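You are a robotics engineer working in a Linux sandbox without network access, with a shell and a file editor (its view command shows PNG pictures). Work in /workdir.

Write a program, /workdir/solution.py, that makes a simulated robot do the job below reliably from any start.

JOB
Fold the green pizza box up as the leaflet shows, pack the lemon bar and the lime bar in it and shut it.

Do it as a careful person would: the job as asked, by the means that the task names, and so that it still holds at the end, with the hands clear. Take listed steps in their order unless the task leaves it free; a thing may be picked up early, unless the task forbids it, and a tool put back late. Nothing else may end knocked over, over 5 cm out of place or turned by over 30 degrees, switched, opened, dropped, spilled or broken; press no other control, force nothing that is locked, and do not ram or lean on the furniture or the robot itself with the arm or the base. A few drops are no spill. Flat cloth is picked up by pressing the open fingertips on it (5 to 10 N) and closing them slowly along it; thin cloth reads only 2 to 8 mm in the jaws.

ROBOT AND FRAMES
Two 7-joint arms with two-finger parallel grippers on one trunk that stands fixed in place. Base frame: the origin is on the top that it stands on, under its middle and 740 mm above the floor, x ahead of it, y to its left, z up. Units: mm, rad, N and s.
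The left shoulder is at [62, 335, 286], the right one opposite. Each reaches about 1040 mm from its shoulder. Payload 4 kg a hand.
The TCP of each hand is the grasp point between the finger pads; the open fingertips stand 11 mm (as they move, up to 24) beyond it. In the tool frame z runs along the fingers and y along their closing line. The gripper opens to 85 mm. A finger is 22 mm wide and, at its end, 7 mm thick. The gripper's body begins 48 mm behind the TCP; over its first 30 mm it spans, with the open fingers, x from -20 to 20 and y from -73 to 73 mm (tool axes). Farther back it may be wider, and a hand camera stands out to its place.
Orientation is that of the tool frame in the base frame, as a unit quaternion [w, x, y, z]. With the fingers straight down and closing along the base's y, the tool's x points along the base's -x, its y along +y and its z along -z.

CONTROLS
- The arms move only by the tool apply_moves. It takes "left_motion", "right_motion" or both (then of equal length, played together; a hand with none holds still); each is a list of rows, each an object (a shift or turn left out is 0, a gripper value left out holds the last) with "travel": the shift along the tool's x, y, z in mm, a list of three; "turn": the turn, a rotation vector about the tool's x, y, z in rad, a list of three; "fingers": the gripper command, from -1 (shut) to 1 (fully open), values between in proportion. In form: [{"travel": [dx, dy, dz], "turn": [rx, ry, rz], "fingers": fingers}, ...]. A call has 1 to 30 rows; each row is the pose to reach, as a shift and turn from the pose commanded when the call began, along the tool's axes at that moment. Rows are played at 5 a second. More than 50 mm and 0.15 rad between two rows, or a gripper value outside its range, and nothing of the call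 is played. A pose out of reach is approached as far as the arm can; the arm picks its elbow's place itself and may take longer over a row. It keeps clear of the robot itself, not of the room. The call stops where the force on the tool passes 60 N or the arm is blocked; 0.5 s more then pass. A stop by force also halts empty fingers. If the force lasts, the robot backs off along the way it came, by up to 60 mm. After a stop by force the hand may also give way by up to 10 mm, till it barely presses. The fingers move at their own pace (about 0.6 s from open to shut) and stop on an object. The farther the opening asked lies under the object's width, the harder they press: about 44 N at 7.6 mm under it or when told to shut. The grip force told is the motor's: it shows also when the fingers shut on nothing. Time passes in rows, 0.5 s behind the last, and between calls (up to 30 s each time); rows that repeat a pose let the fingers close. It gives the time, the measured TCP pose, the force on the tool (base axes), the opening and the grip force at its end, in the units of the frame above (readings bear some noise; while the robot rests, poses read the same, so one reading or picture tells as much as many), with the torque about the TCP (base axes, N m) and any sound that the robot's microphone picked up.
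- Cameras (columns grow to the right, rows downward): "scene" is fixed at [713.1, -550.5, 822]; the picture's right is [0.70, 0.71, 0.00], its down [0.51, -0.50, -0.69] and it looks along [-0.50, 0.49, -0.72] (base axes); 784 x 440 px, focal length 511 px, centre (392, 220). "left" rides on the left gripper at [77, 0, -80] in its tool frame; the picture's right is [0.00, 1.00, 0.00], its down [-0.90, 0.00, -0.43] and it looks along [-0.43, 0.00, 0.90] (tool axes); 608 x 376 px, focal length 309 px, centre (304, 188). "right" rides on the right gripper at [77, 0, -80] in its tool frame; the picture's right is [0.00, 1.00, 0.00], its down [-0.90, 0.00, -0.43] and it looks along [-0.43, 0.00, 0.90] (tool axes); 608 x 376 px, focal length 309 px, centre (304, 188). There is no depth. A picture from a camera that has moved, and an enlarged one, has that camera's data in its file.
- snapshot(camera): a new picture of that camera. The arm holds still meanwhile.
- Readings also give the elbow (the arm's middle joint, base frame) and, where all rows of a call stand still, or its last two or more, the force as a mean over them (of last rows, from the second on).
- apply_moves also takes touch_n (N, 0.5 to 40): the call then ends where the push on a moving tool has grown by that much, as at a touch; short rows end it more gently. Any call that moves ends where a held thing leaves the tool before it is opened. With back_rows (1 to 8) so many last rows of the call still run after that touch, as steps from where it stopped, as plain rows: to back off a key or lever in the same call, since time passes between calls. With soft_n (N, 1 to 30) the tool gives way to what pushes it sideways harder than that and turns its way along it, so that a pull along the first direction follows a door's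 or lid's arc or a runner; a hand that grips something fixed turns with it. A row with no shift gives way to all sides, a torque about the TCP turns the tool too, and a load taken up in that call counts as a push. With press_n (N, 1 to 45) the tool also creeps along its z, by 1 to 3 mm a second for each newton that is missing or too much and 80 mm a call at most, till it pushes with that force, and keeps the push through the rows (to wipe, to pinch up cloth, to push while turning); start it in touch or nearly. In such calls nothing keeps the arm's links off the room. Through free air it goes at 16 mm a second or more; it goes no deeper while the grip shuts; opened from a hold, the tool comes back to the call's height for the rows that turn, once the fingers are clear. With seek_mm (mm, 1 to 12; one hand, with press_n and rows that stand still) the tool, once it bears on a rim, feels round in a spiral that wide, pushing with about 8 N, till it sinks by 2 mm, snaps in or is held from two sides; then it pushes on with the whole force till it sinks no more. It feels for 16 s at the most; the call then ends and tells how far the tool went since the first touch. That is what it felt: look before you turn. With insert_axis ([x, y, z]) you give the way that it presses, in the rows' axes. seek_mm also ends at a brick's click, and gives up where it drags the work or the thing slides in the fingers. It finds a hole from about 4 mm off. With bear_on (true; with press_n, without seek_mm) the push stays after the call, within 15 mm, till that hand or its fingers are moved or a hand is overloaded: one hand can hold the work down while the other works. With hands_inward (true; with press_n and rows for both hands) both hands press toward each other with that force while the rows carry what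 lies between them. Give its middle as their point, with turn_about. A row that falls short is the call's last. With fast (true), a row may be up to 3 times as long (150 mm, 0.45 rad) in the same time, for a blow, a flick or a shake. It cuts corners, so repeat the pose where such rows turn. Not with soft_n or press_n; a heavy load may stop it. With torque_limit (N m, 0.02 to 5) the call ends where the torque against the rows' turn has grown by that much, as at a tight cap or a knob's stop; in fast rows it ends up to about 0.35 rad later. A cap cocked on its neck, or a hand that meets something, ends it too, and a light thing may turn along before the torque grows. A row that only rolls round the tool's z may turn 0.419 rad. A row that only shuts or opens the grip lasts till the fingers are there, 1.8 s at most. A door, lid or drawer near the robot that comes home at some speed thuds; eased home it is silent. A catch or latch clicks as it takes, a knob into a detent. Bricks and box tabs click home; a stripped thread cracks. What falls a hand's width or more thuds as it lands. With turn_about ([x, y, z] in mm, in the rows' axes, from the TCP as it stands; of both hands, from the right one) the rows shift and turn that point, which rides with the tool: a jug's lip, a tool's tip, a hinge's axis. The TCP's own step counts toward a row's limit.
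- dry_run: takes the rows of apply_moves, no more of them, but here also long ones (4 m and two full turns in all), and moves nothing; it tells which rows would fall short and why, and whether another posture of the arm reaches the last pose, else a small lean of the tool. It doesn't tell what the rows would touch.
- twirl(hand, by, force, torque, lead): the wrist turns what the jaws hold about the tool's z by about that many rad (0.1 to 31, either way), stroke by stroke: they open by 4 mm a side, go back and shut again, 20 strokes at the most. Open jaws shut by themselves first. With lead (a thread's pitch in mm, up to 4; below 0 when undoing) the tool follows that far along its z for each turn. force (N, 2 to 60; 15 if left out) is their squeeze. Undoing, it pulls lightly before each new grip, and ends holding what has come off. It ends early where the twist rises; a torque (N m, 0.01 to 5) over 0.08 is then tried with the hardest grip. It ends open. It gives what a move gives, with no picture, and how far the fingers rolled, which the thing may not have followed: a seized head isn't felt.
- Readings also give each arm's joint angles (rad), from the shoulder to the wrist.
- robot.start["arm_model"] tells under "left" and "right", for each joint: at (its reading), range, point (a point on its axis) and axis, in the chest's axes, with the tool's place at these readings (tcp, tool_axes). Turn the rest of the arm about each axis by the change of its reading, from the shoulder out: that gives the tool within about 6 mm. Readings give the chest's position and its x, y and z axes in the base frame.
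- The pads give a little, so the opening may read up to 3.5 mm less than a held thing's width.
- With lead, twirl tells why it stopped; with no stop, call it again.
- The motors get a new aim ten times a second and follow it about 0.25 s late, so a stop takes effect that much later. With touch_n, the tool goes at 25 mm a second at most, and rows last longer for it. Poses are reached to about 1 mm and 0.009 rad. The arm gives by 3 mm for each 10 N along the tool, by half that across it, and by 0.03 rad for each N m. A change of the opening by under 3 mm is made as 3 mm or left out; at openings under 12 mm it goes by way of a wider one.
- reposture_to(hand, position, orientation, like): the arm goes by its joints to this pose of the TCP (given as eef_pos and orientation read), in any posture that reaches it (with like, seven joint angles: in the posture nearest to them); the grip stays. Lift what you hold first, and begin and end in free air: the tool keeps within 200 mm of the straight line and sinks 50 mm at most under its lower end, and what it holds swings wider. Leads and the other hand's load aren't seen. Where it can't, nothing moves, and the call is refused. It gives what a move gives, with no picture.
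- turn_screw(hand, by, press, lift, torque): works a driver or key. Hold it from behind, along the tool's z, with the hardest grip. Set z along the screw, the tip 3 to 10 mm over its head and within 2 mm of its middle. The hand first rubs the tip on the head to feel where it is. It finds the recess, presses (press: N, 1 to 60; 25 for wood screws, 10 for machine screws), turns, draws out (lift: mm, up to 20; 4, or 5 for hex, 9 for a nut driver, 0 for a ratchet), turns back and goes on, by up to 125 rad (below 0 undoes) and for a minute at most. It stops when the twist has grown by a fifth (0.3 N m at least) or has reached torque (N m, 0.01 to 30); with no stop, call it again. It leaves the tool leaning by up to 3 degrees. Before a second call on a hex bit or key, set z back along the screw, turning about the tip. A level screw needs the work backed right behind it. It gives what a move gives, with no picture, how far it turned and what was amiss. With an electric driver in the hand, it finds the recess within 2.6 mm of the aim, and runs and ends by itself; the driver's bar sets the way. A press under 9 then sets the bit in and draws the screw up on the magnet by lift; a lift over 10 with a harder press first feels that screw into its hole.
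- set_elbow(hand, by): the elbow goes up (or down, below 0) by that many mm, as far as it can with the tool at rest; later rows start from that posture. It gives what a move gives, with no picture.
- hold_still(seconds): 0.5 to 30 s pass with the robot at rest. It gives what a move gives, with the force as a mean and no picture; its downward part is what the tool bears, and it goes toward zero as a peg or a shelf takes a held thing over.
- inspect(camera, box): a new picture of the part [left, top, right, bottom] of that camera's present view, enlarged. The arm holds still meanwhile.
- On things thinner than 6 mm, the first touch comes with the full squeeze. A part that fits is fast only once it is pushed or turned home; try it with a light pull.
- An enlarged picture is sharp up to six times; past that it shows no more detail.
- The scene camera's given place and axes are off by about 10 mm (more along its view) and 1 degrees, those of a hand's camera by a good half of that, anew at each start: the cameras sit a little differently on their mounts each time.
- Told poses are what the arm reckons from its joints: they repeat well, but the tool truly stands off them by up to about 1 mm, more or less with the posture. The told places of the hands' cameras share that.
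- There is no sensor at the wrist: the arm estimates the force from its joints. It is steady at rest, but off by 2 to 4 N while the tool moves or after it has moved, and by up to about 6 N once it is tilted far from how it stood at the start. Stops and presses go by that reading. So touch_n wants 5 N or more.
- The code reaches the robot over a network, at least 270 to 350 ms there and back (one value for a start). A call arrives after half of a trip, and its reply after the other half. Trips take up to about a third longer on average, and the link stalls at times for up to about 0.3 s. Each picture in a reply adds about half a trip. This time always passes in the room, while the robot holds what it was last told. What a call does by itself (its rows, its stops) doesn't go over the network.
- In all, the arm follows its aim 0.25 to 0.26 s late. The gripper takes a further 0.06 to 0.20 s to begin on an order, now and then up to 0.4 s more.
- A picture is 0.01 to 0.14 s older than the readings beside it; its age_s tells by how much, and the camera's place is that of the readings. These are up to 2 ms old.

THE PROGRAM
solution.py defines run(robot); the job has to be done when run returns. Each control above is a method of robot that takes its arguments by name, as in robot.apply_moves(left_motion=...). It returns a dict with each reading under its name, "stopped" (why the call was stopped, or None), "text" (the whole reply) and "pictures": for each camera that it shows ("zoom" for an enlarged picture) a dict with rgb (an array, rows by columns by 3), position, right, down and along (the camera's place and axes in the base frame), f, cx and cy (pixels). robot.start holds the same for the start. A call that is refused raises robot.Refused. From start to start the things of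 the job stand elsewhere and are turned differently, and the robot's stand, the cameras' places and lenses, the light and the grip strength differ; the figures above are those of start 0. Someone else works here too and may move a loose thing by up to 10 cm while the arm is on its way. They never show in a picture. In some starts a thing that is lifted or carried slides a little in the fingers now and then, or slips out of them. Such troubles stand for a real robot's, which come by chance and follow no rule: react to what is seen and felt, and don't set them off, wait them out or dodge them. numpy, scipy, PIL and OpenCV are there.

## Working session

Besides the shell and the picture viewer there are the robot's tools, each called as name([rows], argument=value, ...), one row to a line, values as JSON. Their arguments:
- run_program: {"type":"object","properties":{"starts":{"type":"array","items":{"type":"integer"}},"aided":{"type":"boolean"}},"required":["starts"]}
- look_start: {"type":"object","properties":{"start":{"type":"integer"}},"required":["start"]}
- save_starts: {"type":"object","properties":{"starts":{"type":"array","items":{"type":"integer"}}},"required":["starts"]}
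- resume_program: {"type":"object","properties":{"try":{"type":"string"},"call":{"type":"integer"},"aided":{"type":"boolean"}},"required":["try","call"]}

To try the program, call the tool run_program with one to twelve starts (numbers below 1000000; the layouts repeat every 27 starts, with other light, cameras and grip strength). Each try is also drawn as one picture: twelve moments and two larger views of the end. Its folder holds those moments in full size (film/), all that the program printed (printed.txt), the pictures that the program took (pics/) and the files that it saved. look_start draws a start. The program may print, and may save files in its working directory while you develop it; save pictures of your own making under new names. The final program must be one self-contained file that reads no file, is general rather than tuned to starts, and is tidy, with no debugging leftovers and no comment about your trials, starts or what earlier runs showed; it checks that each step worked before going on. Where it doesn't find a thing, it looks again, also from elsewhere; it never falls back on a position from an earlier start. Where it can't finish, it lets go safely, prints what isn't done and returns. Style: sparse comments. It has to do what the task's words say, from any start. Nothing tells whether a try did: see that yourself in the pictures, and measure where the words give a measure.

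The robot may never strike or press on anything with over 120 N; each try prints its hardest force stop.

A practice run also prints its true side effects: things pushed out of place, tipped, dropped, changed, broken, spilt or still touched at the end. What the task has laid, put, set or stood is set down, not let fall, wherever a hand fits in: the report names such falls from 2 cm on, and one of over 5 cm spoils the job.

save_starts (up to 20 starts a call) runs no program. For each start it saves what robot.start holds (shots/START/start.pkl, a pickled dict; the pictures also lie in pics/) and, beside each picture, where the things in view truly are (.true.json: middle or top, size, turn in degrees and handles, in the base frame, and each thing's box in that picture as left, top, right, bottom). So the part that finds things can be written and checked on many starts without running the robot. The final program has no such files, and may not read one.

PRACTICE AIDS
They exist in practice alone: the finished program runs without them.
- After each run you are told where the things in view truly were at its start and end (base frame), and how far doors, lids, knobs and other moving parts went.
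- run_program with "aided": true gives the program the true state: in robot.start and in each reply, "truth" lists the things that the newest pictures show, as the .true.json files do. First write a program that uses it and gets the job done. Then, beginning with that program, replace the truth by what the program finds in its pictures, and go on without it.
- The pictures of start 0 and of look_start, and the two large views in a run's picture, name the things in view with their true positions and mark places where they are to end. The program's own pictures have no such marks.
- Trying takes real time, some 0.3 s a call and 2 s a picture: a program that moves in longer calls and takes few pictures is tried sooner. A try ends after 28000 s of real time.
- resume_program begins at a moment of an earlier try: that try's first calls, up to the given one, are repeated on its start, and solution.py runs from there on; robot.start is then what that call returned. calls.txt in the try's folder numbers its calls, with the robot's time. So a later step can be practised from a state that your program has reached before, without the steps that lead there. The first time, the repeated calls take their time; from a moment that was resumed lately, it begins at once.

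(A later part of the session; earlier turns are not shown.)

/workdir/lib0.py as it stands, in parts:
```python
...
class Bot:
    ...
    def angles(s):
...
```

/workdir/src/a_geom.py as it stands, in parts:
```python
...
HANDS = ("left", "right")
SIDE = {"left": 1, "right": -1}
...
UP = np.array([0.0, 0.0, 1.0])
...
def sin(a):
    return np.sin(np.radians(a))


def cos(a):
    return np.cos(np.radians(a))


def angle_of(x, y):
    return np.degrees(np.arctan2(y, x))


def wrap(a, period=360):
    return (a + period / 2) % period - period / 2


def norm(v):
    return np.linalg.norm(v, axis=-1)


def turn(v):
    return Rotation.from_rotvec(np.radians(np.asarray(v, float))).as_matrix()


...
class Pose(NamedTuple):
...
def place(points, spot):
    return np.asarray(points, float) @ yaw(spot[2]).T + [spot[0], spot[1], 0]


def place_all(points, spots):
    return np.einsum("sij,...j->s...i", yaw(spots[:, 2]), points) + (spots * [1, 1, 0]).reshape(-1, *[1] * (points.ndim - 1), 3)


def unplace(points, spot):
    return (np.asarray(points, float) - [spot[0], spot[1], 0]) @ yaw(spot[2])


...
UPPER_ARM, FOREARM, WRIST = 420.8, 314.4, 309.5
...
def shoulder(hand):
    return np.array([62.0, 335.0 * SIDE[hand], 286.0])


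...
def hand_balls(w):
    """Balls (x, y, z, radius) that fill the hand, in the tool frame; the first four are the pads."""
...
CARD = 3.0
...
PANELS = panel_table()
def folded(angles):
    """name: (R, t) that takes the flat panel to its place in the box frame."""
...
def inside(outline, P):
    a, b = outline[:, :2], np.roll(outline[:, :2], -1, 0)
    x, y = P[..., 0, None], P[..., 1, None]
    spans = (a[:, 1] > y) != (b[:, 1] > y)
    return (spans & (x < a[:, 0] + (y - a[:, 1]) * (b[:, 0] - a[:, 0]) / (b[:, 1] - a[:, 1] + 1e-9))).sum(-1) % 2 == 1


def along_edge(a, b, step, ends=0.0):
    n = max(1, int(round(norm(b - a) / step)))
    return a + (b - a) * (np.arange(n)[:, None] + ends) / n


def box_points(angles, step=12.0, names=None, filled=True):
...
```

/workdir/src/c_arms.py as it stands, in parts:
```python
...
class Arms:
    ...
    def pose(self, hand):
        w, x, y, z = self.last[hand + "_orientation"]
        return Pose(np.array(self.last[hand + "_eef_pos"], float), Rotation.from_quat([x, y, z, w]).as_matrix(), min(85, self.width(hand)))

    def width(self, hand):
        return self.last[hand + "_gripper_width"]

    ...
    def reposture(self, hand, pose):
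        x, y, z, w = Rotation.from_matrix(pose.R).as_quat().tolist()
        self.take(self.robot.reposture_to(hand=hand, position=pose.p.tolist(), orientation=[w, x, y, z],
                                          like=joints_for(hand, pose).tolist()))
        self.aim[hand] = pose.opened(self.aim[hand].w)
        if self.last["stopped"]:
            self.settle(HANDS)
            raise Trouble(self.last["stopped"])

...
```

View /workdir/v/m.png

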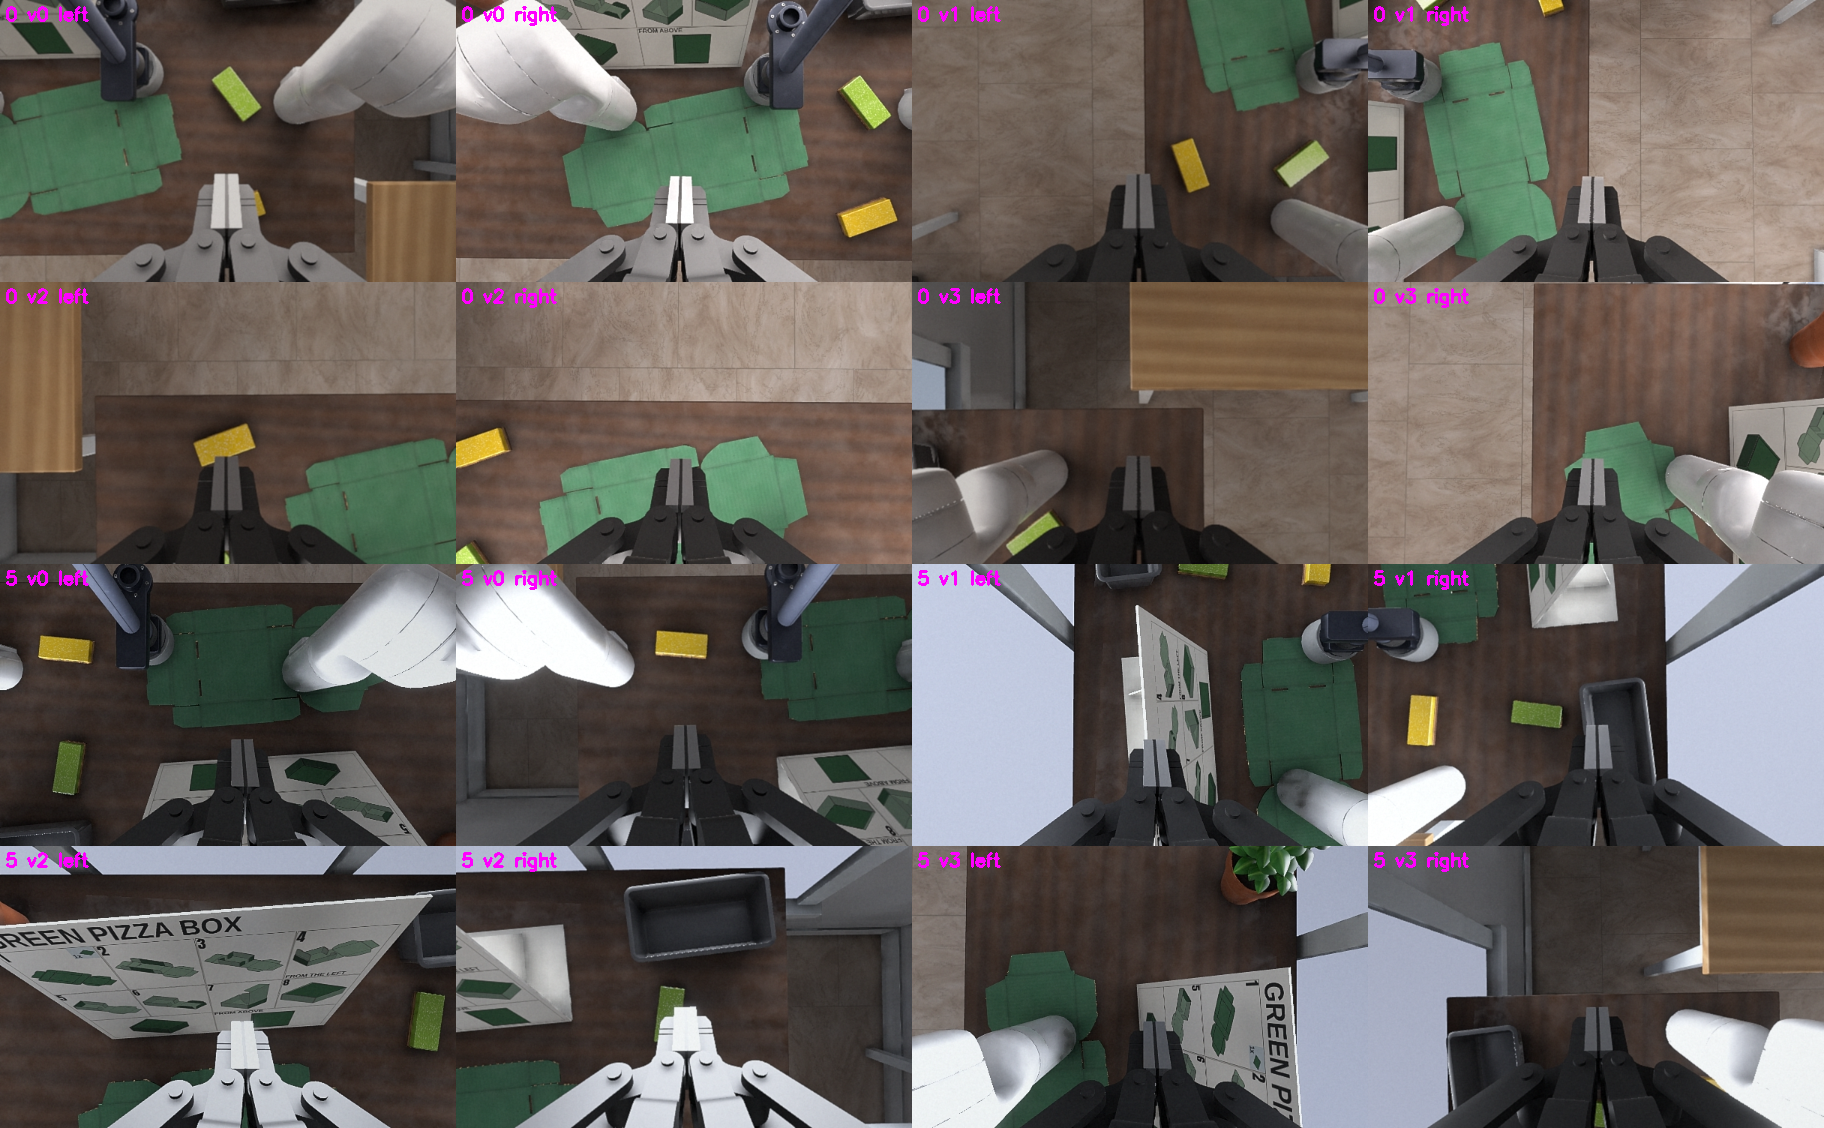

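```bash
cd /workdir/src && cat > b_vision.py <<'EOF'


# ---------------------------------------------------------------- seeing

def robot_balls(reading, poses):
    balls = [(-5, 0, 25, 56), (-5, 0, 70, 45)] + [(x, 0, 83, 36) for x in range(-110, 51, 20)]
    balls += [(-5 - 0.29 * k, 0, 95 + 0.957 * k, 34) for k in range(0, 600, 25)]
    for h in HANDS:
        balls += [(60, 330 * SIDE[h], z, 54) for z in range(10, 290, 25)]
        hand = hand_balls(poses[h].w)
        balls += np.c_[hand[:, :3] @ poses[h].R.T + poses[h].p, hand[:, 3] + 3].tolist()
        chain = [shoulder(h), np.array(reading[h + "_elbow"], float), poses[h].p - WRIST * poses[h].R[:, 2]]
        balls += [(*c, 66) for a, b in zip(chain, chain[1:]) for c in along_edge(a, b, 30)]
    return np.array(balls, float)


class View:
    """A picture. mount holds the camera's own error: a shift and a turn in its axes."""

    def __init__(self, picture, mount, balls):
        self.told = np.array(picture["position"], float), np.array([picture[k] for k in ("right", "down", "along")], float)
        self.f, self.centre, self.mount = picture["f"], np.array([picture["cx"], picture["cy"]]) - 0.5, mount
        self.rgb = cv2.GaussianBlur(np.asarray(picture["rgb"], np.float32), (0, 0), 0.7)
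        r, g, b = np.moveaxis(self.rgb + 4, -1, 0)
        self.green = (g - r) / (g + r)
        self.card = (self.green > 0.13) & (g > 0.97 * b) & (b > 0.45 * g) & (g > 16)
        self.open = np.ones(g.shape, np.uint8)
        eye, axes = self.frame()
        ring = np.linspace(0, 360, 16, endpoint=False)
        for centre, radius in zip((balls[:, :3] - eye) @ axes.T, balls[:, 3]):
            far = norm(centre)
            if far > radius + 8 and centre[2] > 0:
                u = np.cross(centre, [0.6, 0.8, 0.01])
                u, v = u / norm(u), np.cross(centre / far, u / norm(u))
                rim = centre + np.multiply.outer(cos(ring), u) * radius * 1.05 + np.multiply.outer(sin(ring), v) * radius * 1.05
                uv = self.centre + self.f * rim[:, :2] / np.maximum(rim[:, 2:], 0.1 * far)
                cv2.fillConvexPoly(self.open, np.round(uv).astype(np.int32), 0)

    def frame(self, mount=None):
        mount = self.mount if mount is None else mount
        eye, axes = self.told
        return eye + mount[:3] @ axes, turn(mount[3:]) @ axes

    def project(self, P, mount=None):
        eye, axes = self.frame(mount)
        d = (P - eye) @ axes.T
        return self.centre + self.f * d[..., :2] / np.maximum(d[..., 2:], 1e-3)

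    def ground(self, uv, z=0.0):
        eye, axes = self.frame()
        rays = np.c_[(uv - self.centre) / self.f, np.ones(len(uv))] @ axes
        return eye + rays * ((z - eye[2]) / np.minimum(rays[:, 2:], -1e-3))

    def read(self, image, uv, smooth=False):
        """Values of an image at pixel places; 0 outside."""
        if smooth:
            return ndimage.map_coordinates(image, [uv[..., 1], uv[..., 0]], order=1)
        u, v = np.moveaxis(np.round(np.clip(uv, -2, 4000)).astype(int), -1, 0)
        within = (u >= 0) & (v >= 0) & (u < image.shape[1]) & (v < image.shape[0])
        return image[v * within, u * within] * within.reshape(within.shape + (1,) * (image.ndim - 2))


def covered(eye, P, moves, skip=None):
    """Whether the line from the eye to each point (box frame) meets a panel; past the point too with skip None."""
    hit = np.zeros(len(P), bool)
    for name, (R, t) in moves.items():
        a, b = (eye - t) @ R, (P - t) @ R
        k = (CARD / 2 - a[2]) / (b[:, 2] - a[2] + 1e-9)
        near = (k > 0) if skip is None else (k > 0) & ((1 - k) * norm(b - a) > skip)
        hit |= near & inside(PANELS[name][1], a + (b - a) * k[:, None])
    return hit


class Rims:
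    """Points along the panels' edges, with the directions along the edge and out of the panel."""

    def __init__(self):
        rows = []
        for i, (name, (_, outline)) in enumerate(PANELS.items()):
            joined = [o[[0, -1]] for parent, o in PANELS.values() if parent == name] + ([outline[[0, -1]]] if name != "floor" else [])
            for a, b in zip(outline, np.roll(outline, -1, 0)):
                along = (b - a) / norm(b - a)
                out = np.cross(along, UP)
                out = out if not inside(outline, (a + b) / 2 + 0.3 * out) else -out
                for p in along_edge(a, b, 7, 0.5) if norm(b - a) > 9 else []:
                    hinge = any(norm(p - c) + norm(p - d) < norm(c - d) + 0.05 for c, d in joined)
                    rows.append((i, hinge, *p, *along, *out))
        rows = np.array(rows)
        self.panel, self.hinge = rows[:, 0].astype(int), rows[:, 1] > 0
        self.p, self.along, self.out = rows[:, 2:5], rows[:, 5:8], rows[:, 8:]

    def posed(self, moves):
        R, t = (np.array([moves[name][k] for name in PANELS])[self.panel] for k in (0, 1))
        p, along, out = (np.einsum("nij,nj->ni", R, v) for v in (self.p, self.along, self.out))
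        return p + t, along, out, R[:, :, 2]


RIMS = Rims()


def edge_marks(view, spot, angles, reach):
    """Where the green ends in the picture, near the model's edges: indices, offsets, pixels, normals, and the edges tried."""
    moves = folded(angles)
    p, along, out, face = RIMS.posed(moves)
    eye = unplace(view.frame()[0], spot)
    ray = (p - eye) / norm(p - eye)[:, None]
    across = np.cross(along, ray)
    across *= (np.sign((across * out).sum(1)) / np.maximum(norm(across), 1e-6))[:, None]
    facing = (face * ray).sum(1)
    shift = CARD / 2 * np.where(RIMS.hinge[:, None], across, -np.sign(facing)[:, None] * face)
    q = p + shift
    pixel = norm(q - eye) / view.f
    cut_shows = ~RIMS.hinge & (-(out * ray).sum(1) * CARD > 1.3 * pixel)
    usable = (abs(facing) > 0.2) & (abs((along * ray).sum(1)) < 0.9) & ~covered(eye, q - 2 * across, moves, 9)
    usable &= cut_shows | ~(covered(eye, q + 3 * across, moves) | covered(eye, q + (3 + 2 * pixel)[:, None] * across, moves))
    uv = view.project(place(q, spot))
    t = view.project(place(q + along, spot)) - uv
    t /= np.maximum(norm(t), 1e-6)[:, None]
    normal = t[:, ::-1] * [1, -1]
    normal *= np.sign(((view.project(place(q + across, spot)) - uv) * normal).sum(1))[:, None]
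    steps = np.arange(-reach - 2, reach + 2.1, 0.5)
    line = uv[:, None] + steps[:, None] * normal[:, None]
    tried = np.flatnonzero(usable & view.read(view.open, line[:, ::4]).all(1))
    line, t = line[tried], t[tried, None]
    level = np.mean([view.read(view.rgb[..., 1] - view.rgb[..., 0], line + k * t, True) for k in (-1.5, 0, 1.5)], 0)
    green = np.mean([view.read(view.green, line + k * t, True) for k in (-1.5, 0, 1.5)], 0)
    fall = level[:, 3:-5] - level[:, 5:-3]
    ends = (green[:, :-8] > 0.12) & (green[:, 5:-3:].clip(max=green[:, 7:-1]) < 0.6 * green[:, :-8])
    score = fall * ends * (1 - 0.4 * abs(steps[4:-4]) / reach)
    k, rows = score[:, 1:-1].argmax(1) + 1, np.arange(len(tried))
    a, b, c = fall[rows, k - 1], fall[rows, k], fall[rows, k + 1]
    found = (score[rows, k] > 2) & (b >= np.maximum(a, c))
    offset = steps[4:-4][k] + 0.25 * (a - c) / np.minimum(a - 2 * b + c, -1e-6)
    marks = uv[tried] + offset[:, None] * normal[tried]
    return tried[found], shift[tried][found], marks[found], normal[tried][found], tried


class Fit(NamedTuple):
    spot: np.ndarray
    angles: dict
    share: float
    doubt: float
    seen: dict


def fit_box(views, spot, angles, loose=(), mounts=(), reaches=(10, 5, 3, 2)):
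    """Draws the model's edges onto those in the pictures, by moving it, turning the loose hinges and mending the mounts."""
    loose, start = list(loose), np.r_[spot, [angles.get(name, 0) for name in loose], np.ravel(mounts)]
    spread = np.r_[60, 60, 20, [25] * len(loose), [6, 6, 6, 0.6, 0.6, 0.6] * len(mounts)]
    n, x = 3 + len(loose), start.copy()

    def misses(x):
        p = RIMS.posed(folded({**angles, **dict(zip(loose, x[3:n]))}))[0]
        mended = {id(m): x[n + 6 * i:n + 6 * i + 6] for i, m in enumerate(mounts)}
        return np.concatenate([((v.project(place(p[i] + shift, x[:3]), mended.get(id(v.mount))) - uv) * normal).sum(1)
                               for v, (i, shift, uv, normal, _) in zip(views, marks)])

    for reach in reaches:
        marks = [edge_marks(v, x[:3], {**angles, **dict(zip(loose, x[3:n]))}, reach) for v in views]
        for _ in range(4):
            miss = misses(x)
            J = np.stack([(misses(x + d) - miss) / 0.01 for d in np.eye(len(x)) * 0.01], 1)
            weight = 1 / (1 + (miss / (0.25 * reach)) ** 2) ** 2 / 4
            H = J.T @ (J * weight[:, None]) + np.diag(spread ** -2.0)
            x = x - np.linalg.solve(H, J.T @ (weight * miss) + (x - start) / spread ** 2)
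        for i, m in enumerate(mounts):
            m[:] = x[n + 6 * i:n + 6 * i + 6]
    good = np.concatenate([m[0] for m in marks])[abs(misses(x)) < 1.2]
    tried = np.concatenate([m[4] for m in marks])
    sigma = np.sqrt(np.diag(np.linalg.inv(H)))
    free_edge = ~RIMS.hinge
    seen = {name: (int(((RIMS.panel == i) & free_edge)[good].sum()), int(((RIMS.panel == i) & free_edge)[tried].sum())) for i, name in enumerate(PANELS)}
    return Fit(x[:3], {**angles, **dict(zip(loose, x[3:n]))}, len(good) / max(len(tried), 1), norm(sigma[:3] * [1, 1, 2]), seen)


def search_box(views, spot, angles, span, swing):
    """The place near spot where the model covers the most green."""
    points = box_points(angles, 28)
    evidence = [cv2.blur(np.float32(v.open * (2.0 * v.card - 1)), (5, 5)) for v in views]
    for shifts, turns in (np.arange(-span, span + 1, 14), np.arange(-swing, swing + 1, 6)), (np.arange(-12, 13, 3), np.arange(-4.5, 5, 1.5)):
        spots = spot + np.array(list(itertools.product(shifts, shifts, turns)), float)
        P = place_all(points, spots).astype(np.float32)
        score = sum(v.read(e, v.project(P)).mean(1) for v, e in zip(views, evidence))
        spot = spots[score.argmax()]
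    return spot, score.max()


def find_blank(views):
    cells = np.mgrid[-300:700:8, -800:900:8, 3:4].transpose(1, 2, 0, 3)[:, :, :, 0].astype(float)
    votes = sum(v.read(v.open * (2.0 * v.card - 0.6), v.project(cells)) for v in views)
    labels, count = ndimage.label(ndimage.binary_opening(votes > 0, iterations=2))
    if not count:
        return None
    blob = cells[labels == np.bincount(labels.ravel())[1:].argmax() + 1][:, :2]
    long_way = angle_of(*np.linalg.eigh(np.cov(blob.T))[1][:, 1])
    fits = []
    for a in (long_way - 90, long_way + 90):
        spot, _ = search_box(views, np.r_[place([0, -60, 0], (*blob.mean(0), a))[:2], a], {}, 84, 18)
        fits.append(fit_box(views, spot, {}, reaches=(12, 8, 8)))
    best = max(fits, key=lambda fit: sum(good for good, _ in fit.seen.values()))
    return np.r_[best.spot[:2], wrap(best.spot[2])]
EOF
cd .. && cat > dv.py <<'EOF'
import pickle,json,glob,time,sys
exec(''.join(open(f).read() for f in sorted(glob.glob('src/[a-z]_*.py'))))
np.set_printoptions(precision=2,suppress=True,linewidth=200)
def rpose(last,h):
    w,x,y,z=last[h+'_orientation']; return Pose(np.array(last[h+'_eef_pos'],float),Rotation.from_quat([x,y,z,w]).as_matrix(),min(85,last[h+'_gripper_width']))
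def load(n,run='061'):
    S=pickle.load(open(f'runs/{run}_start{n}/survey.pkl','rb')); M={h:np.zeros(6) for h in HANDS}
    V=[View(s['pic'],M[s['hand']],robot_balls(s['last'],{h:rpose(s['last'],h) for h in HANDS})) for s in S]
    T={}
    for s in S:
        for t in s['truth'] or []: T[t['name']]=t
    return V,M,T
def draw(v,spot,angles,reach=3,k=2):
    im=v.rgb.copy(); im*=min(3,110/im.mean()); im[v.open==0]*=.6; im=cv2.resize(im.clip(0,255).astype('u1'),None,fx=k,fy=k,interpolation=cv2.INTER_CUBIC)
    i,shift,uv,nrm,tried=edge_marks(v,spot,angles,reach); p=RIMS.posed(folded(angles))[0]
    for q in v.project(place(p[tried],spot)): cv2.circle(im,tuple(np.round((q+.5)*k).astype(int).tolist()),1,(255,0,0),-1)
    for q in uv: cv2.circle(im,tuple(np.round((q+.5)*k).astype(int).tolist()),1,(255,255,0),-1)
    return im
STARTS=[0,5,7,15,21,41,50,47,38]
EOF
cat > t1.py <<'EOF'
exec(open('dv.py').read())
res={}
for n in STARTS:
    V,M,T=load(n); t=time.time(); s=find_blank(V[:8]); t1=time.time()-t
    b=T['green pizza box']; tr=np.r_[b['centre'][:2],b['yaw']]
    f=fit_box(V[:8],s,{},mounts=list(M.values()),reaches=(12,8,5,3,2,2)); e8=f.spot-tr; m8=np.r_[M['left'],M['right']]
    f=fit_box(V,f.spot,{},mounts=list(M.values()),reaches=(5,3,2,2))
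    print(n,f'{t1:.1f} {time.time()-t-t1:.1f}',s-tr,e8,f.spot-tr,round(f.share,2),round(f.doubt,2),M['left'],M['right'],np.abs(m8-np.r_[M['left'],M['right']]).max().round(1))
    res[n]=(f.spot,M)
    if n in (0,5): cv2.imwrite(f'v/f{n}.png',draw(V[1 if n==0 else 2],f.spot,{})[...,::-1])
pickle.dump(res,open('cal.pkl','wb'))
cv2.imwrite('v/m.png',np.vstack([cv2.imread(f'v/f{n}.png') for n in (0,5)]))
EOF
python3 t1.py
```

```text
0 1.3 1.8 [ 2.63 -6.15 -0.99] [ 2.22 -0.33 -0.32] [ 1.9  -0.07 -0.31] 0.48 0.42 [ 0.05  1.6   7.83  0.23 -0.37 -0.3 ] [ 2.24 -2.56 -4.83 -0.88  0.25  0.18] 2.0
5 1.2 1.5 [ -18.63  133.5  -183.51] [ -17.85  135.07 -182.65] [ -17.44  132.91 -182.57] 0.07 2.15 [-2.91  0.25 -2.01  0.11  0.14 -0.1 ] [ 0.    1.5   0.93  0.2  -0.14  0.19] 2.0
7 1.4 1.8 [-7.53  2.12 -1.67] [-0.37 -0.67 -0.52] [-0.75 -1.09 -0.41] 0.52 0.46 [ 3.29  1.88 -0.63  0.08  0.58  0.54] [-1.18 -5.71 -5.53 -0.68  0.21  0.85] 2.3
15 1.2 1.8 [-6.63  7.3   1.1 ] [-0.15 -1.44 -0.32] [-0.22 -1.25 -0.44] 0.54 0.33 [ 1.49 -8.55 -7.35 -0.57 -0.38 -0.27] [-1.55 -3.06 -0.55  0.34 -0.37  0.  ] 1.1
21 1.3 1.8 [ 2.83  0.47 -0.86] [-0.56  0.05 -0.35] [-0.53 -0.07 -0.28] 0.38 0.41 [-0.1   1.58  7.23  0.3  -0.42  0.52] [-0.04  3.85  0.19  0.68 -0.01  0.18] 1.9
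41 1.3 1.9 [ 0.93 -1.54  0.44] [ 0.55  0.28 -0.27] [ 0.34 -0.23 -0.22] 0.5 0.38 [-2.13  2.91 -8.9  -0.02  0.3  -0.35] [ 1.78 -0.65  8.58 -0.41  0.35  0.  ] 1.5
50 1.2 1.9 [-0.34 -1.29 -0.46] [ 0.81 -1.95 -0.39] [ 0.39 -1.23 -0.46] 0.44 0.4 [-0.23 -2.69  5.53  0.19 -0.22 -0.09] [ 2.1   5.01  4.17 -0.48  0.1  -0.02] 2.6
47 1.3 1.9 [-0.19  3.44 -0.56] [ 0.13  0.23 -0.07] [-0.14  0.13  0.02] 0.58 0.45 [-1.67 -2.53  9.03 -0.26 -0.33 -0.07] [-2.79  3.74  5.33 -0.17  0.28  0.47] 2.2
38 1.2 1.7 [-3.9  -3.01 -0.65] [0.78 0.39 0.21] [0.64 0.21 0.15] 0.5 0.4 [-2.2   0.33  3.67  0.06  0.07 -0.09] [-2.37  1.47 -5.31  0.33  0.8   0.01] 1.1
```

View /workdir/v/m.png

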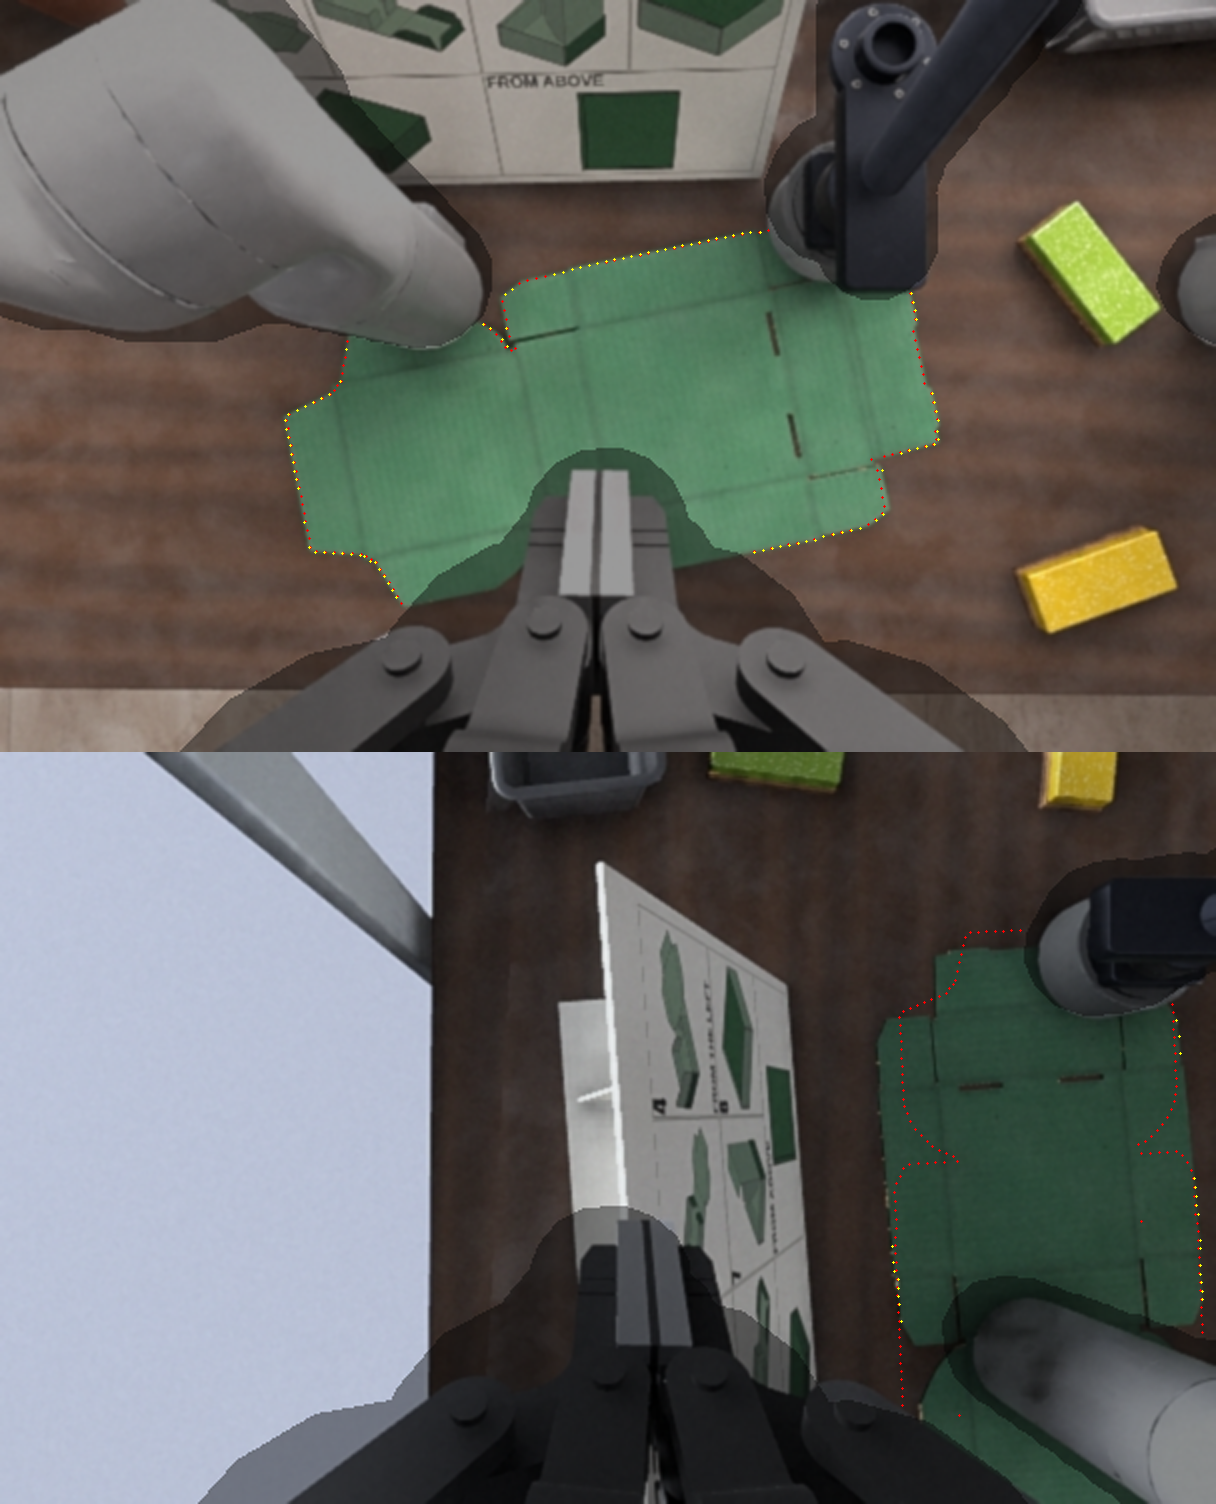

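```bash
cd /workdir; ls; ls src; cat src/a_geom.py
```

```text
cal.pkl
dv.py
e1.py
e10.py
e11.py
e12.py
e13.py
e14.py
e15.py
e16.py
e17.py
e18.py
e19.py
e2.py
e20.py
e21.py
e22.py
e23.py
e24.py
e25.py
e26.py
e27.py
e28.py
e29.py
e3.py
e30.py
e31.py
e32.py
e33.py
e34.py
e35.py
e36.py
e37.py
e38.py
e39.py
e4.py
e40.py
e41.py
e42.py
e43.py
e44.py
e45.py
e5.py
e6.py
e7.py
e8.py
e9.py
lib0.py
mont.py
pics
rb.py
rect.py
runs
shots
solution.py
src
start0
sv.py
t1.py
t_survey.py
v
a_geom.py
b_vision.py
c_arms.py
"""Folds the green pizza box, packs the lemon bar and the lime bar in it and shuts it."""
import itertools
import re
from typing import NamedTuple

import cv2
import numpy as np
from scipy import ndimage, optimize
from scipy.spatial import cKDTree
from scipy.spatial.transform import Rotation

HANDS = ("left", "right")
SIDE = {"left": 1, "right": -1}
OTHER = {"left": "right", "right": "left"}
UP = np.array([0.0, 0.0, 1.0])


class Trouble(Exception):
    pass


# ---------------------------------------------------------------- geometry (mm, degrees)

def sin(a):
    return np.sin(np.radians(a))


def cos(a):
    return np.cos(np.radians(a))


def angle_of(x, y):
    return np.degrees(np.arctan2(y, x))


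def wrap(a, period=360):
    return (a + period / 2) % period - period / 2


def norm(v):
    return np.linalg.norm(v, axis=-1)


def turn(v):
    return Rotation.from_rotvec(np.radians(np.asarray(v, float))).as_matrix()


def turn_of(R):
    return np.degrees(Rotation.from_matrix(R).as_rotvec())


def yaw(a):
    return turn(np.multiply.outer(a, UP))


def tool(heading, lean=(0, 0)):
    """Fingers down, camera toward the heading, wrist leaning toward the vector lean."""
    return turn([-lean[1], lean[0], 0]) @ yaw(heading) @ np.diag([1.0, -1.0, -1.0])


def stance(R):
    """Heading and lean of tool orientations."""
    back = -R[..., 2]
    x = R[..., 0] - (back + UP) * (R[..., 2, 0] / (1 + back[..., 2]))[..., None]
    flat = norm(back[..., :2]) + 1e-9
    return angle_of(x[..., 0], x[..., 1]), back[..., :2] * (angle_of(back[..., 2], flat) / flat)[..., None]


class Pose(NamedTuple):
    p: np.ndarray
    R: np.ndarray
    w: float = 0.0

    def raised(self, dz):
        return self._replace(p=self.p + dz * UP)

    def opened(self, w):
        return self._replace(w=w)

    def placed(self, spot):
        """From the frame of a thing at spot (x, y, yaw) into the base frame."""
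        return Pose(place(self.p, spot), yaw(spot[2]) @ self.R, self.w)

    def mirrored(self, sx):
        M = np.diag([sx, 1, 1])
        return Pose(M @ self.p, M @ self.R @ np.diag([1, sx, 1]), self.w)


def place(points, spot):
    return np.asarray(points, float) @ yaw(spot[2]).T + [spot[0], spot[1], 0]


def place_all(points, spots):
    return np.einsum("sij,...j->s...i", yaw(spots[:, 2]), points) + (spots * [1, 1, 0]).reshape(-1, *[1] * (points.ndim - 1), 3)


def unplace(points, spot):
    return (np.asarray(points, float) - [spot[0], spot[1], 0]) @ yaw(spot[2])


def between(poses, step, twist=8.0):
    """Rows that lead in straight lines from the first pose through the others."""
    rows = []
    for a, b in zip(poses, poses[1:]):
        d = turn_of(a.R.T @ b.R)
        n = max(1, int(np.ceil(max(norm(b.p - a.p) / step, norm(d) / twist) - 1e-6)))
        rows += [Pose(a.p + (b.p - a.p) * k / n, a.R @ turn(d * k / n), b.w) for k in range(1, n + 1)]
    return rows


# ---------------------------------------------------------------- the robot's shape

UPPER_ARM, FOREARM, WRIST = 420.8, 314.4, 309.5
LENS = np.array([77.0, 0.0, -80.0])
LENS_TILT = 25.6


def shoulder(hand):
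    return np.array([62.0, 335.0 * SIDE[hand], 286.0])


def tip_reach(w):
    return np.sqrt(57.5 ** 2 - (w / 2 - 5.5) ** 2) - 33


def tip_at(x, y, z, R, edge=0.0, w=0.0):
    """Pose with the fingertip (or its edge along the tool's x) over x, y and its lowest corner at height z."""
    t = tip_reach(w)
    corners = np.array([[a, b, t] for a in (-11, 11) for b in (-w / 2 - 6.5, w / 2 + 6.5)]) @ R.T
    p = np.array([x, y, 0.0]) - R @ [edge, 0, t]
    p[2] = z - corners[:, 2].min()
    return Pose(p, R, w)


def lens_at(point, heading):
    """Pose with the hand camera at point, looking straight down."""
    R = tool(heading) @ turn([0, LENS_TILT, 0])
    return Pose(np.asarray(point, float) - R @ LENS, R)


def hand_balls(w):
    """Balls (x, y, z, radius) that fill the hand, in the tool frame; the first four are the pads."""
    t, half = tip_reach(w), w / 2
    paired = [(0, half + 1, t - 11, 11), (0, half + 4, t - 27, 12), (0, half + 9, t - 49, 19),
              (0, 27 + 0.6 * half, -43, 19), (0, 44 + 0.24 * half, -63, 19), (-33, 14, -105, 24), (54, 28, -161, 21)]
    single = [(0, 0, -58, 20), (78, 0, -91, 20), (52, 0, -105, 14), (54, 0, -161, 21), (0, 0, -104, 42)]
    single += [(0, 0, z, 45) for z in range(-135, -311, -35)]
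    return np.array([(x, s * y, z, r) for x, y, z, r in paired for s in (-1, 1)] + single, float)


def balls_of(poses):
    """Centres (pose, ball, xyz) and radii of the hand's balls."""
    return np.array([hand_balls(q.w)[:, :3] @ q.R.T + q.p for q in poses]), hand_balls(0)[:, 3]


def arm_shape(hand, p, R):
    """Elbow and wrist with the elbow up, the roll of the last joint, and the slack to the arm's limits."""
    wrist = p - WRIST * R[..., 2]
    d = wrist - shoulder(hand)
    far, out, bearing = norm(d), norm(d[..., :2]), angle_of(d[..., 0], d[..., 1])
    bend = np.clip((UPPER_ARM ** 2 + far ** 2 - FOREARM ** 2) / (2 * UPPER_ARM * far), -1, 1)
    rise = angle_of(out, d[..., 2]) + np.degrees(np.arccos(bend))
    elbow = shoulder(hand) + UPPER_ARM * np.stack([cos(rise) * cos(bearing), cos(rise) * sin(bearing), sin(rise)], -1)
    nod = np.degrees(np.arccos(np.clip(((wrist - elbow) * R[..., 2]).sum(-1) / FOREARM, -1, 1)))
    roll = wrap(stance(R)[0] - bearing)
    slack = np.minimum.reduce([far - 245, 725 - far, out - 90, 2 * (112 - nod), 168 - abs(roll), 2 * (168 - abs(bearing))])
    return elbow, wrist, roll, slack


def arm_balls(hand, elbow, wrist):
    top = shoulder(hand)
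    centres = [top + (elbow - top) * k for k in (0.4, 0.7, 1.0)] + [elbow + (wrist - elbow) * k for k in (0.25, 0.5, 0.75, 1.0)]
    return np.stack(centres, -2), np.array([62.0] * 3 + [58.0] * 4)


def joints_for(hand, pose):
    elbow, wrist, roll, _ = arm_shape(hand, pose.p, pose.R)
    d = wrist - shoulder(hand)
    bearing = angle_of(d[0], d[1])
    out = np.array([cos(bearing), sin(bearing), 0])
    slopes = [angle_of(v[2], v @ out) % 360 for v in (elbow - shoulder(hand), wrist - elbow, pose.R[:, 2])]
    slopes[0] = wrap(slopes[0])
    return np.radians([-SIDE[hand] * bearing, slopes[0], 0, slopes[1] - slopes[0], 0, slopes[2] - slopes[1], -SIDE[hand] * roll])


def ball_gap(a, ra, b, rb):
    return (norm(a[..., :, None, :] - b[..., None, :, :]) - ra[:, None] - rb).min((-1, -2))


def trunk_gap(P):
    """Distance from points to the mast and the arms' columns."""
    x, y, z = P[..., 0], abs(P[..., 1]), P[..., 2]
    foot = np.hypot(np.maximum(np.hypot(x + 5, y) - 48, 0), np.maximum(z - 120, 0))
    bracket = norm(np.maximum(np.stack([abs(x + 30) - 100, y - 25, abs(z - 83) - 13], -1), 0))
    k = np.clip((-0.29 * (x + 5) + 0.957 * (z - 95)), 0, 900)
    pole = norm(np.stack([x + 5 + 0.29 * k, y, z - 95 - 0.957 * k], -1)) - 30
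    column = np.hypot(np.hypot(x - 60, y - 330), np.maximum(z - 286, 0)) - np.interp(z, [200, 250], [47, 58])
    return np.minimum.reduce([foot, bracket, pole, column])


# ---------------------------------------------------------------- the box
# Box frame: origin under the middle of the floor, y toward the lid. Outlines are those of the flat blank.

CARD = 3.0
SIDE_X, END_Y, WALL, LID_X, LID_LENGTH, FLAP = 76.5, 81.5, 51.0, 72.0, 152.5, 43.0
FLAP_Y = END_Y + WALL + LID_LENGTH
BAR = np.array([109.0, 49.0, 19.0])


def both_halves(half):
    return [(-x, y) for x, y in half[::-1]] + half


def panel_table():
    """name: (parent, outline); the hinge is the outline's closing edge."""
    table = {
        "floor": (None, [(-76.5, -81.5), (76.5, -81.5), (76.5, 81.5), (-76.5, 81.5)]),
        "front": ("floor", both_halves([(77, -132.5), (77, -81.5)])),
        "rim": ("front", both_halves([(73, -139.8), (73, -132.5)])),
        "inner": ("rim", both_halves([(25, -188), (27, -191.6), (56, -191.6), (58, -188), (71, -188), (73, -139.8)])),
        "back": ("floor", both_halves([(76.5, 132.5), (76.5, 81.5)])),
        "lid": ("back", both_halves([(72, 285), (72, 132.5)])),
        "flap": ("lid", both_halves([(56, 328), (67.5, 285)])),
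    }
    for sx in (-1, 1):
        table["side", sx] = ("floor", [(sx * x, y) for x, y in [(76.5, -78), (127.5, -78), (127.5, 78), (76.5, 78)]])
        wing = [(72, 139), (90, 147), (104, 161), (112, 175), (115, 187), (115, 263), (72, 279)]
        table["wing", sx] = ("lid", [(sx * x, y) for x, y in wing])
        for sy in (-1, 1):
            ear = [(79.5, 78), (79.5, 135.5), (116, 135.5), (126, 116), (126, 78)]
            table["ear", sx, sy] = (("side", sx), [(sx * x, sy * y) for x, y in ear])
    return {name: (parent, np.array([(x, y, CARD / 2) for x, y in outline])) for name, (parent, outline) in table.items()}


PANELS = panel_table()


def folded(angles):
    """name: (R, t) that takes the flat panel to its place in the box frame."""
    moves = {"floor": (np.eye(3), np.zeros(3))}
    for name, (parent, outline) in PANELS.items():
        if parent:
            axis = (outline[-1] - outline[0]) / norm(outline[-1] - outline[0])
            axis *= np.sign(np.cross(axis, outline.mean(0) - outline[0])[2])
            R = turn(axis * angles.get(name, 0))
            Rp, tp = moves[parent]
            moves[name] = (Rp @ R, Rp @ (outline[0] - R @ outline[0]) + tp)
    return moves


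def inside(outline, P):
    a, b = outline[:, :2], np.roll(outline[:, :2], -1, 0)
    x, y = P[..., 0, None], P[..., 1, None]
    spans = (a[:, 1] > y) != (b[:, 1] > y)
    return (spans & (x < a[:, 0] + (y - a[:, 1]) * (b[:, 0] - a[:, 0]) / (b[:, 1] - a[:, 1] + 1e-9))).sum(-1) % 2 == 1


def along_edge(a, b, step, ends=0.0):
    n = max(1, int(round(norm(b - a) / step)))
    return a + (b - a) * (np.arange(n)[:, None] + ends) / n


def box_points(angles, step=12.0, names=None, filled=True):
    points = []
    for name, (R, t) in folded(angles).items():
        if names is None or name in names:
            outline = PANELS[name][1]
            flat = [along_edge(a, b, step) for a, b in zip(outline, np.roll(outline, -1, 0))]
            if filled:
                lo, hi = outline.min(0), outline.max(0)
                grid = np.mgrid[lo[0] + step / 2:hi[0]:step, lo[1] + step / 2:hi[1]:step, CARD / 2:CARD:CARD].reshape(3, -1).T
                flat.append(grid[inside(outline, grid)])
            points.append(np.vstack(flat) @ R.T + t)
    return np.vstack(points)
```

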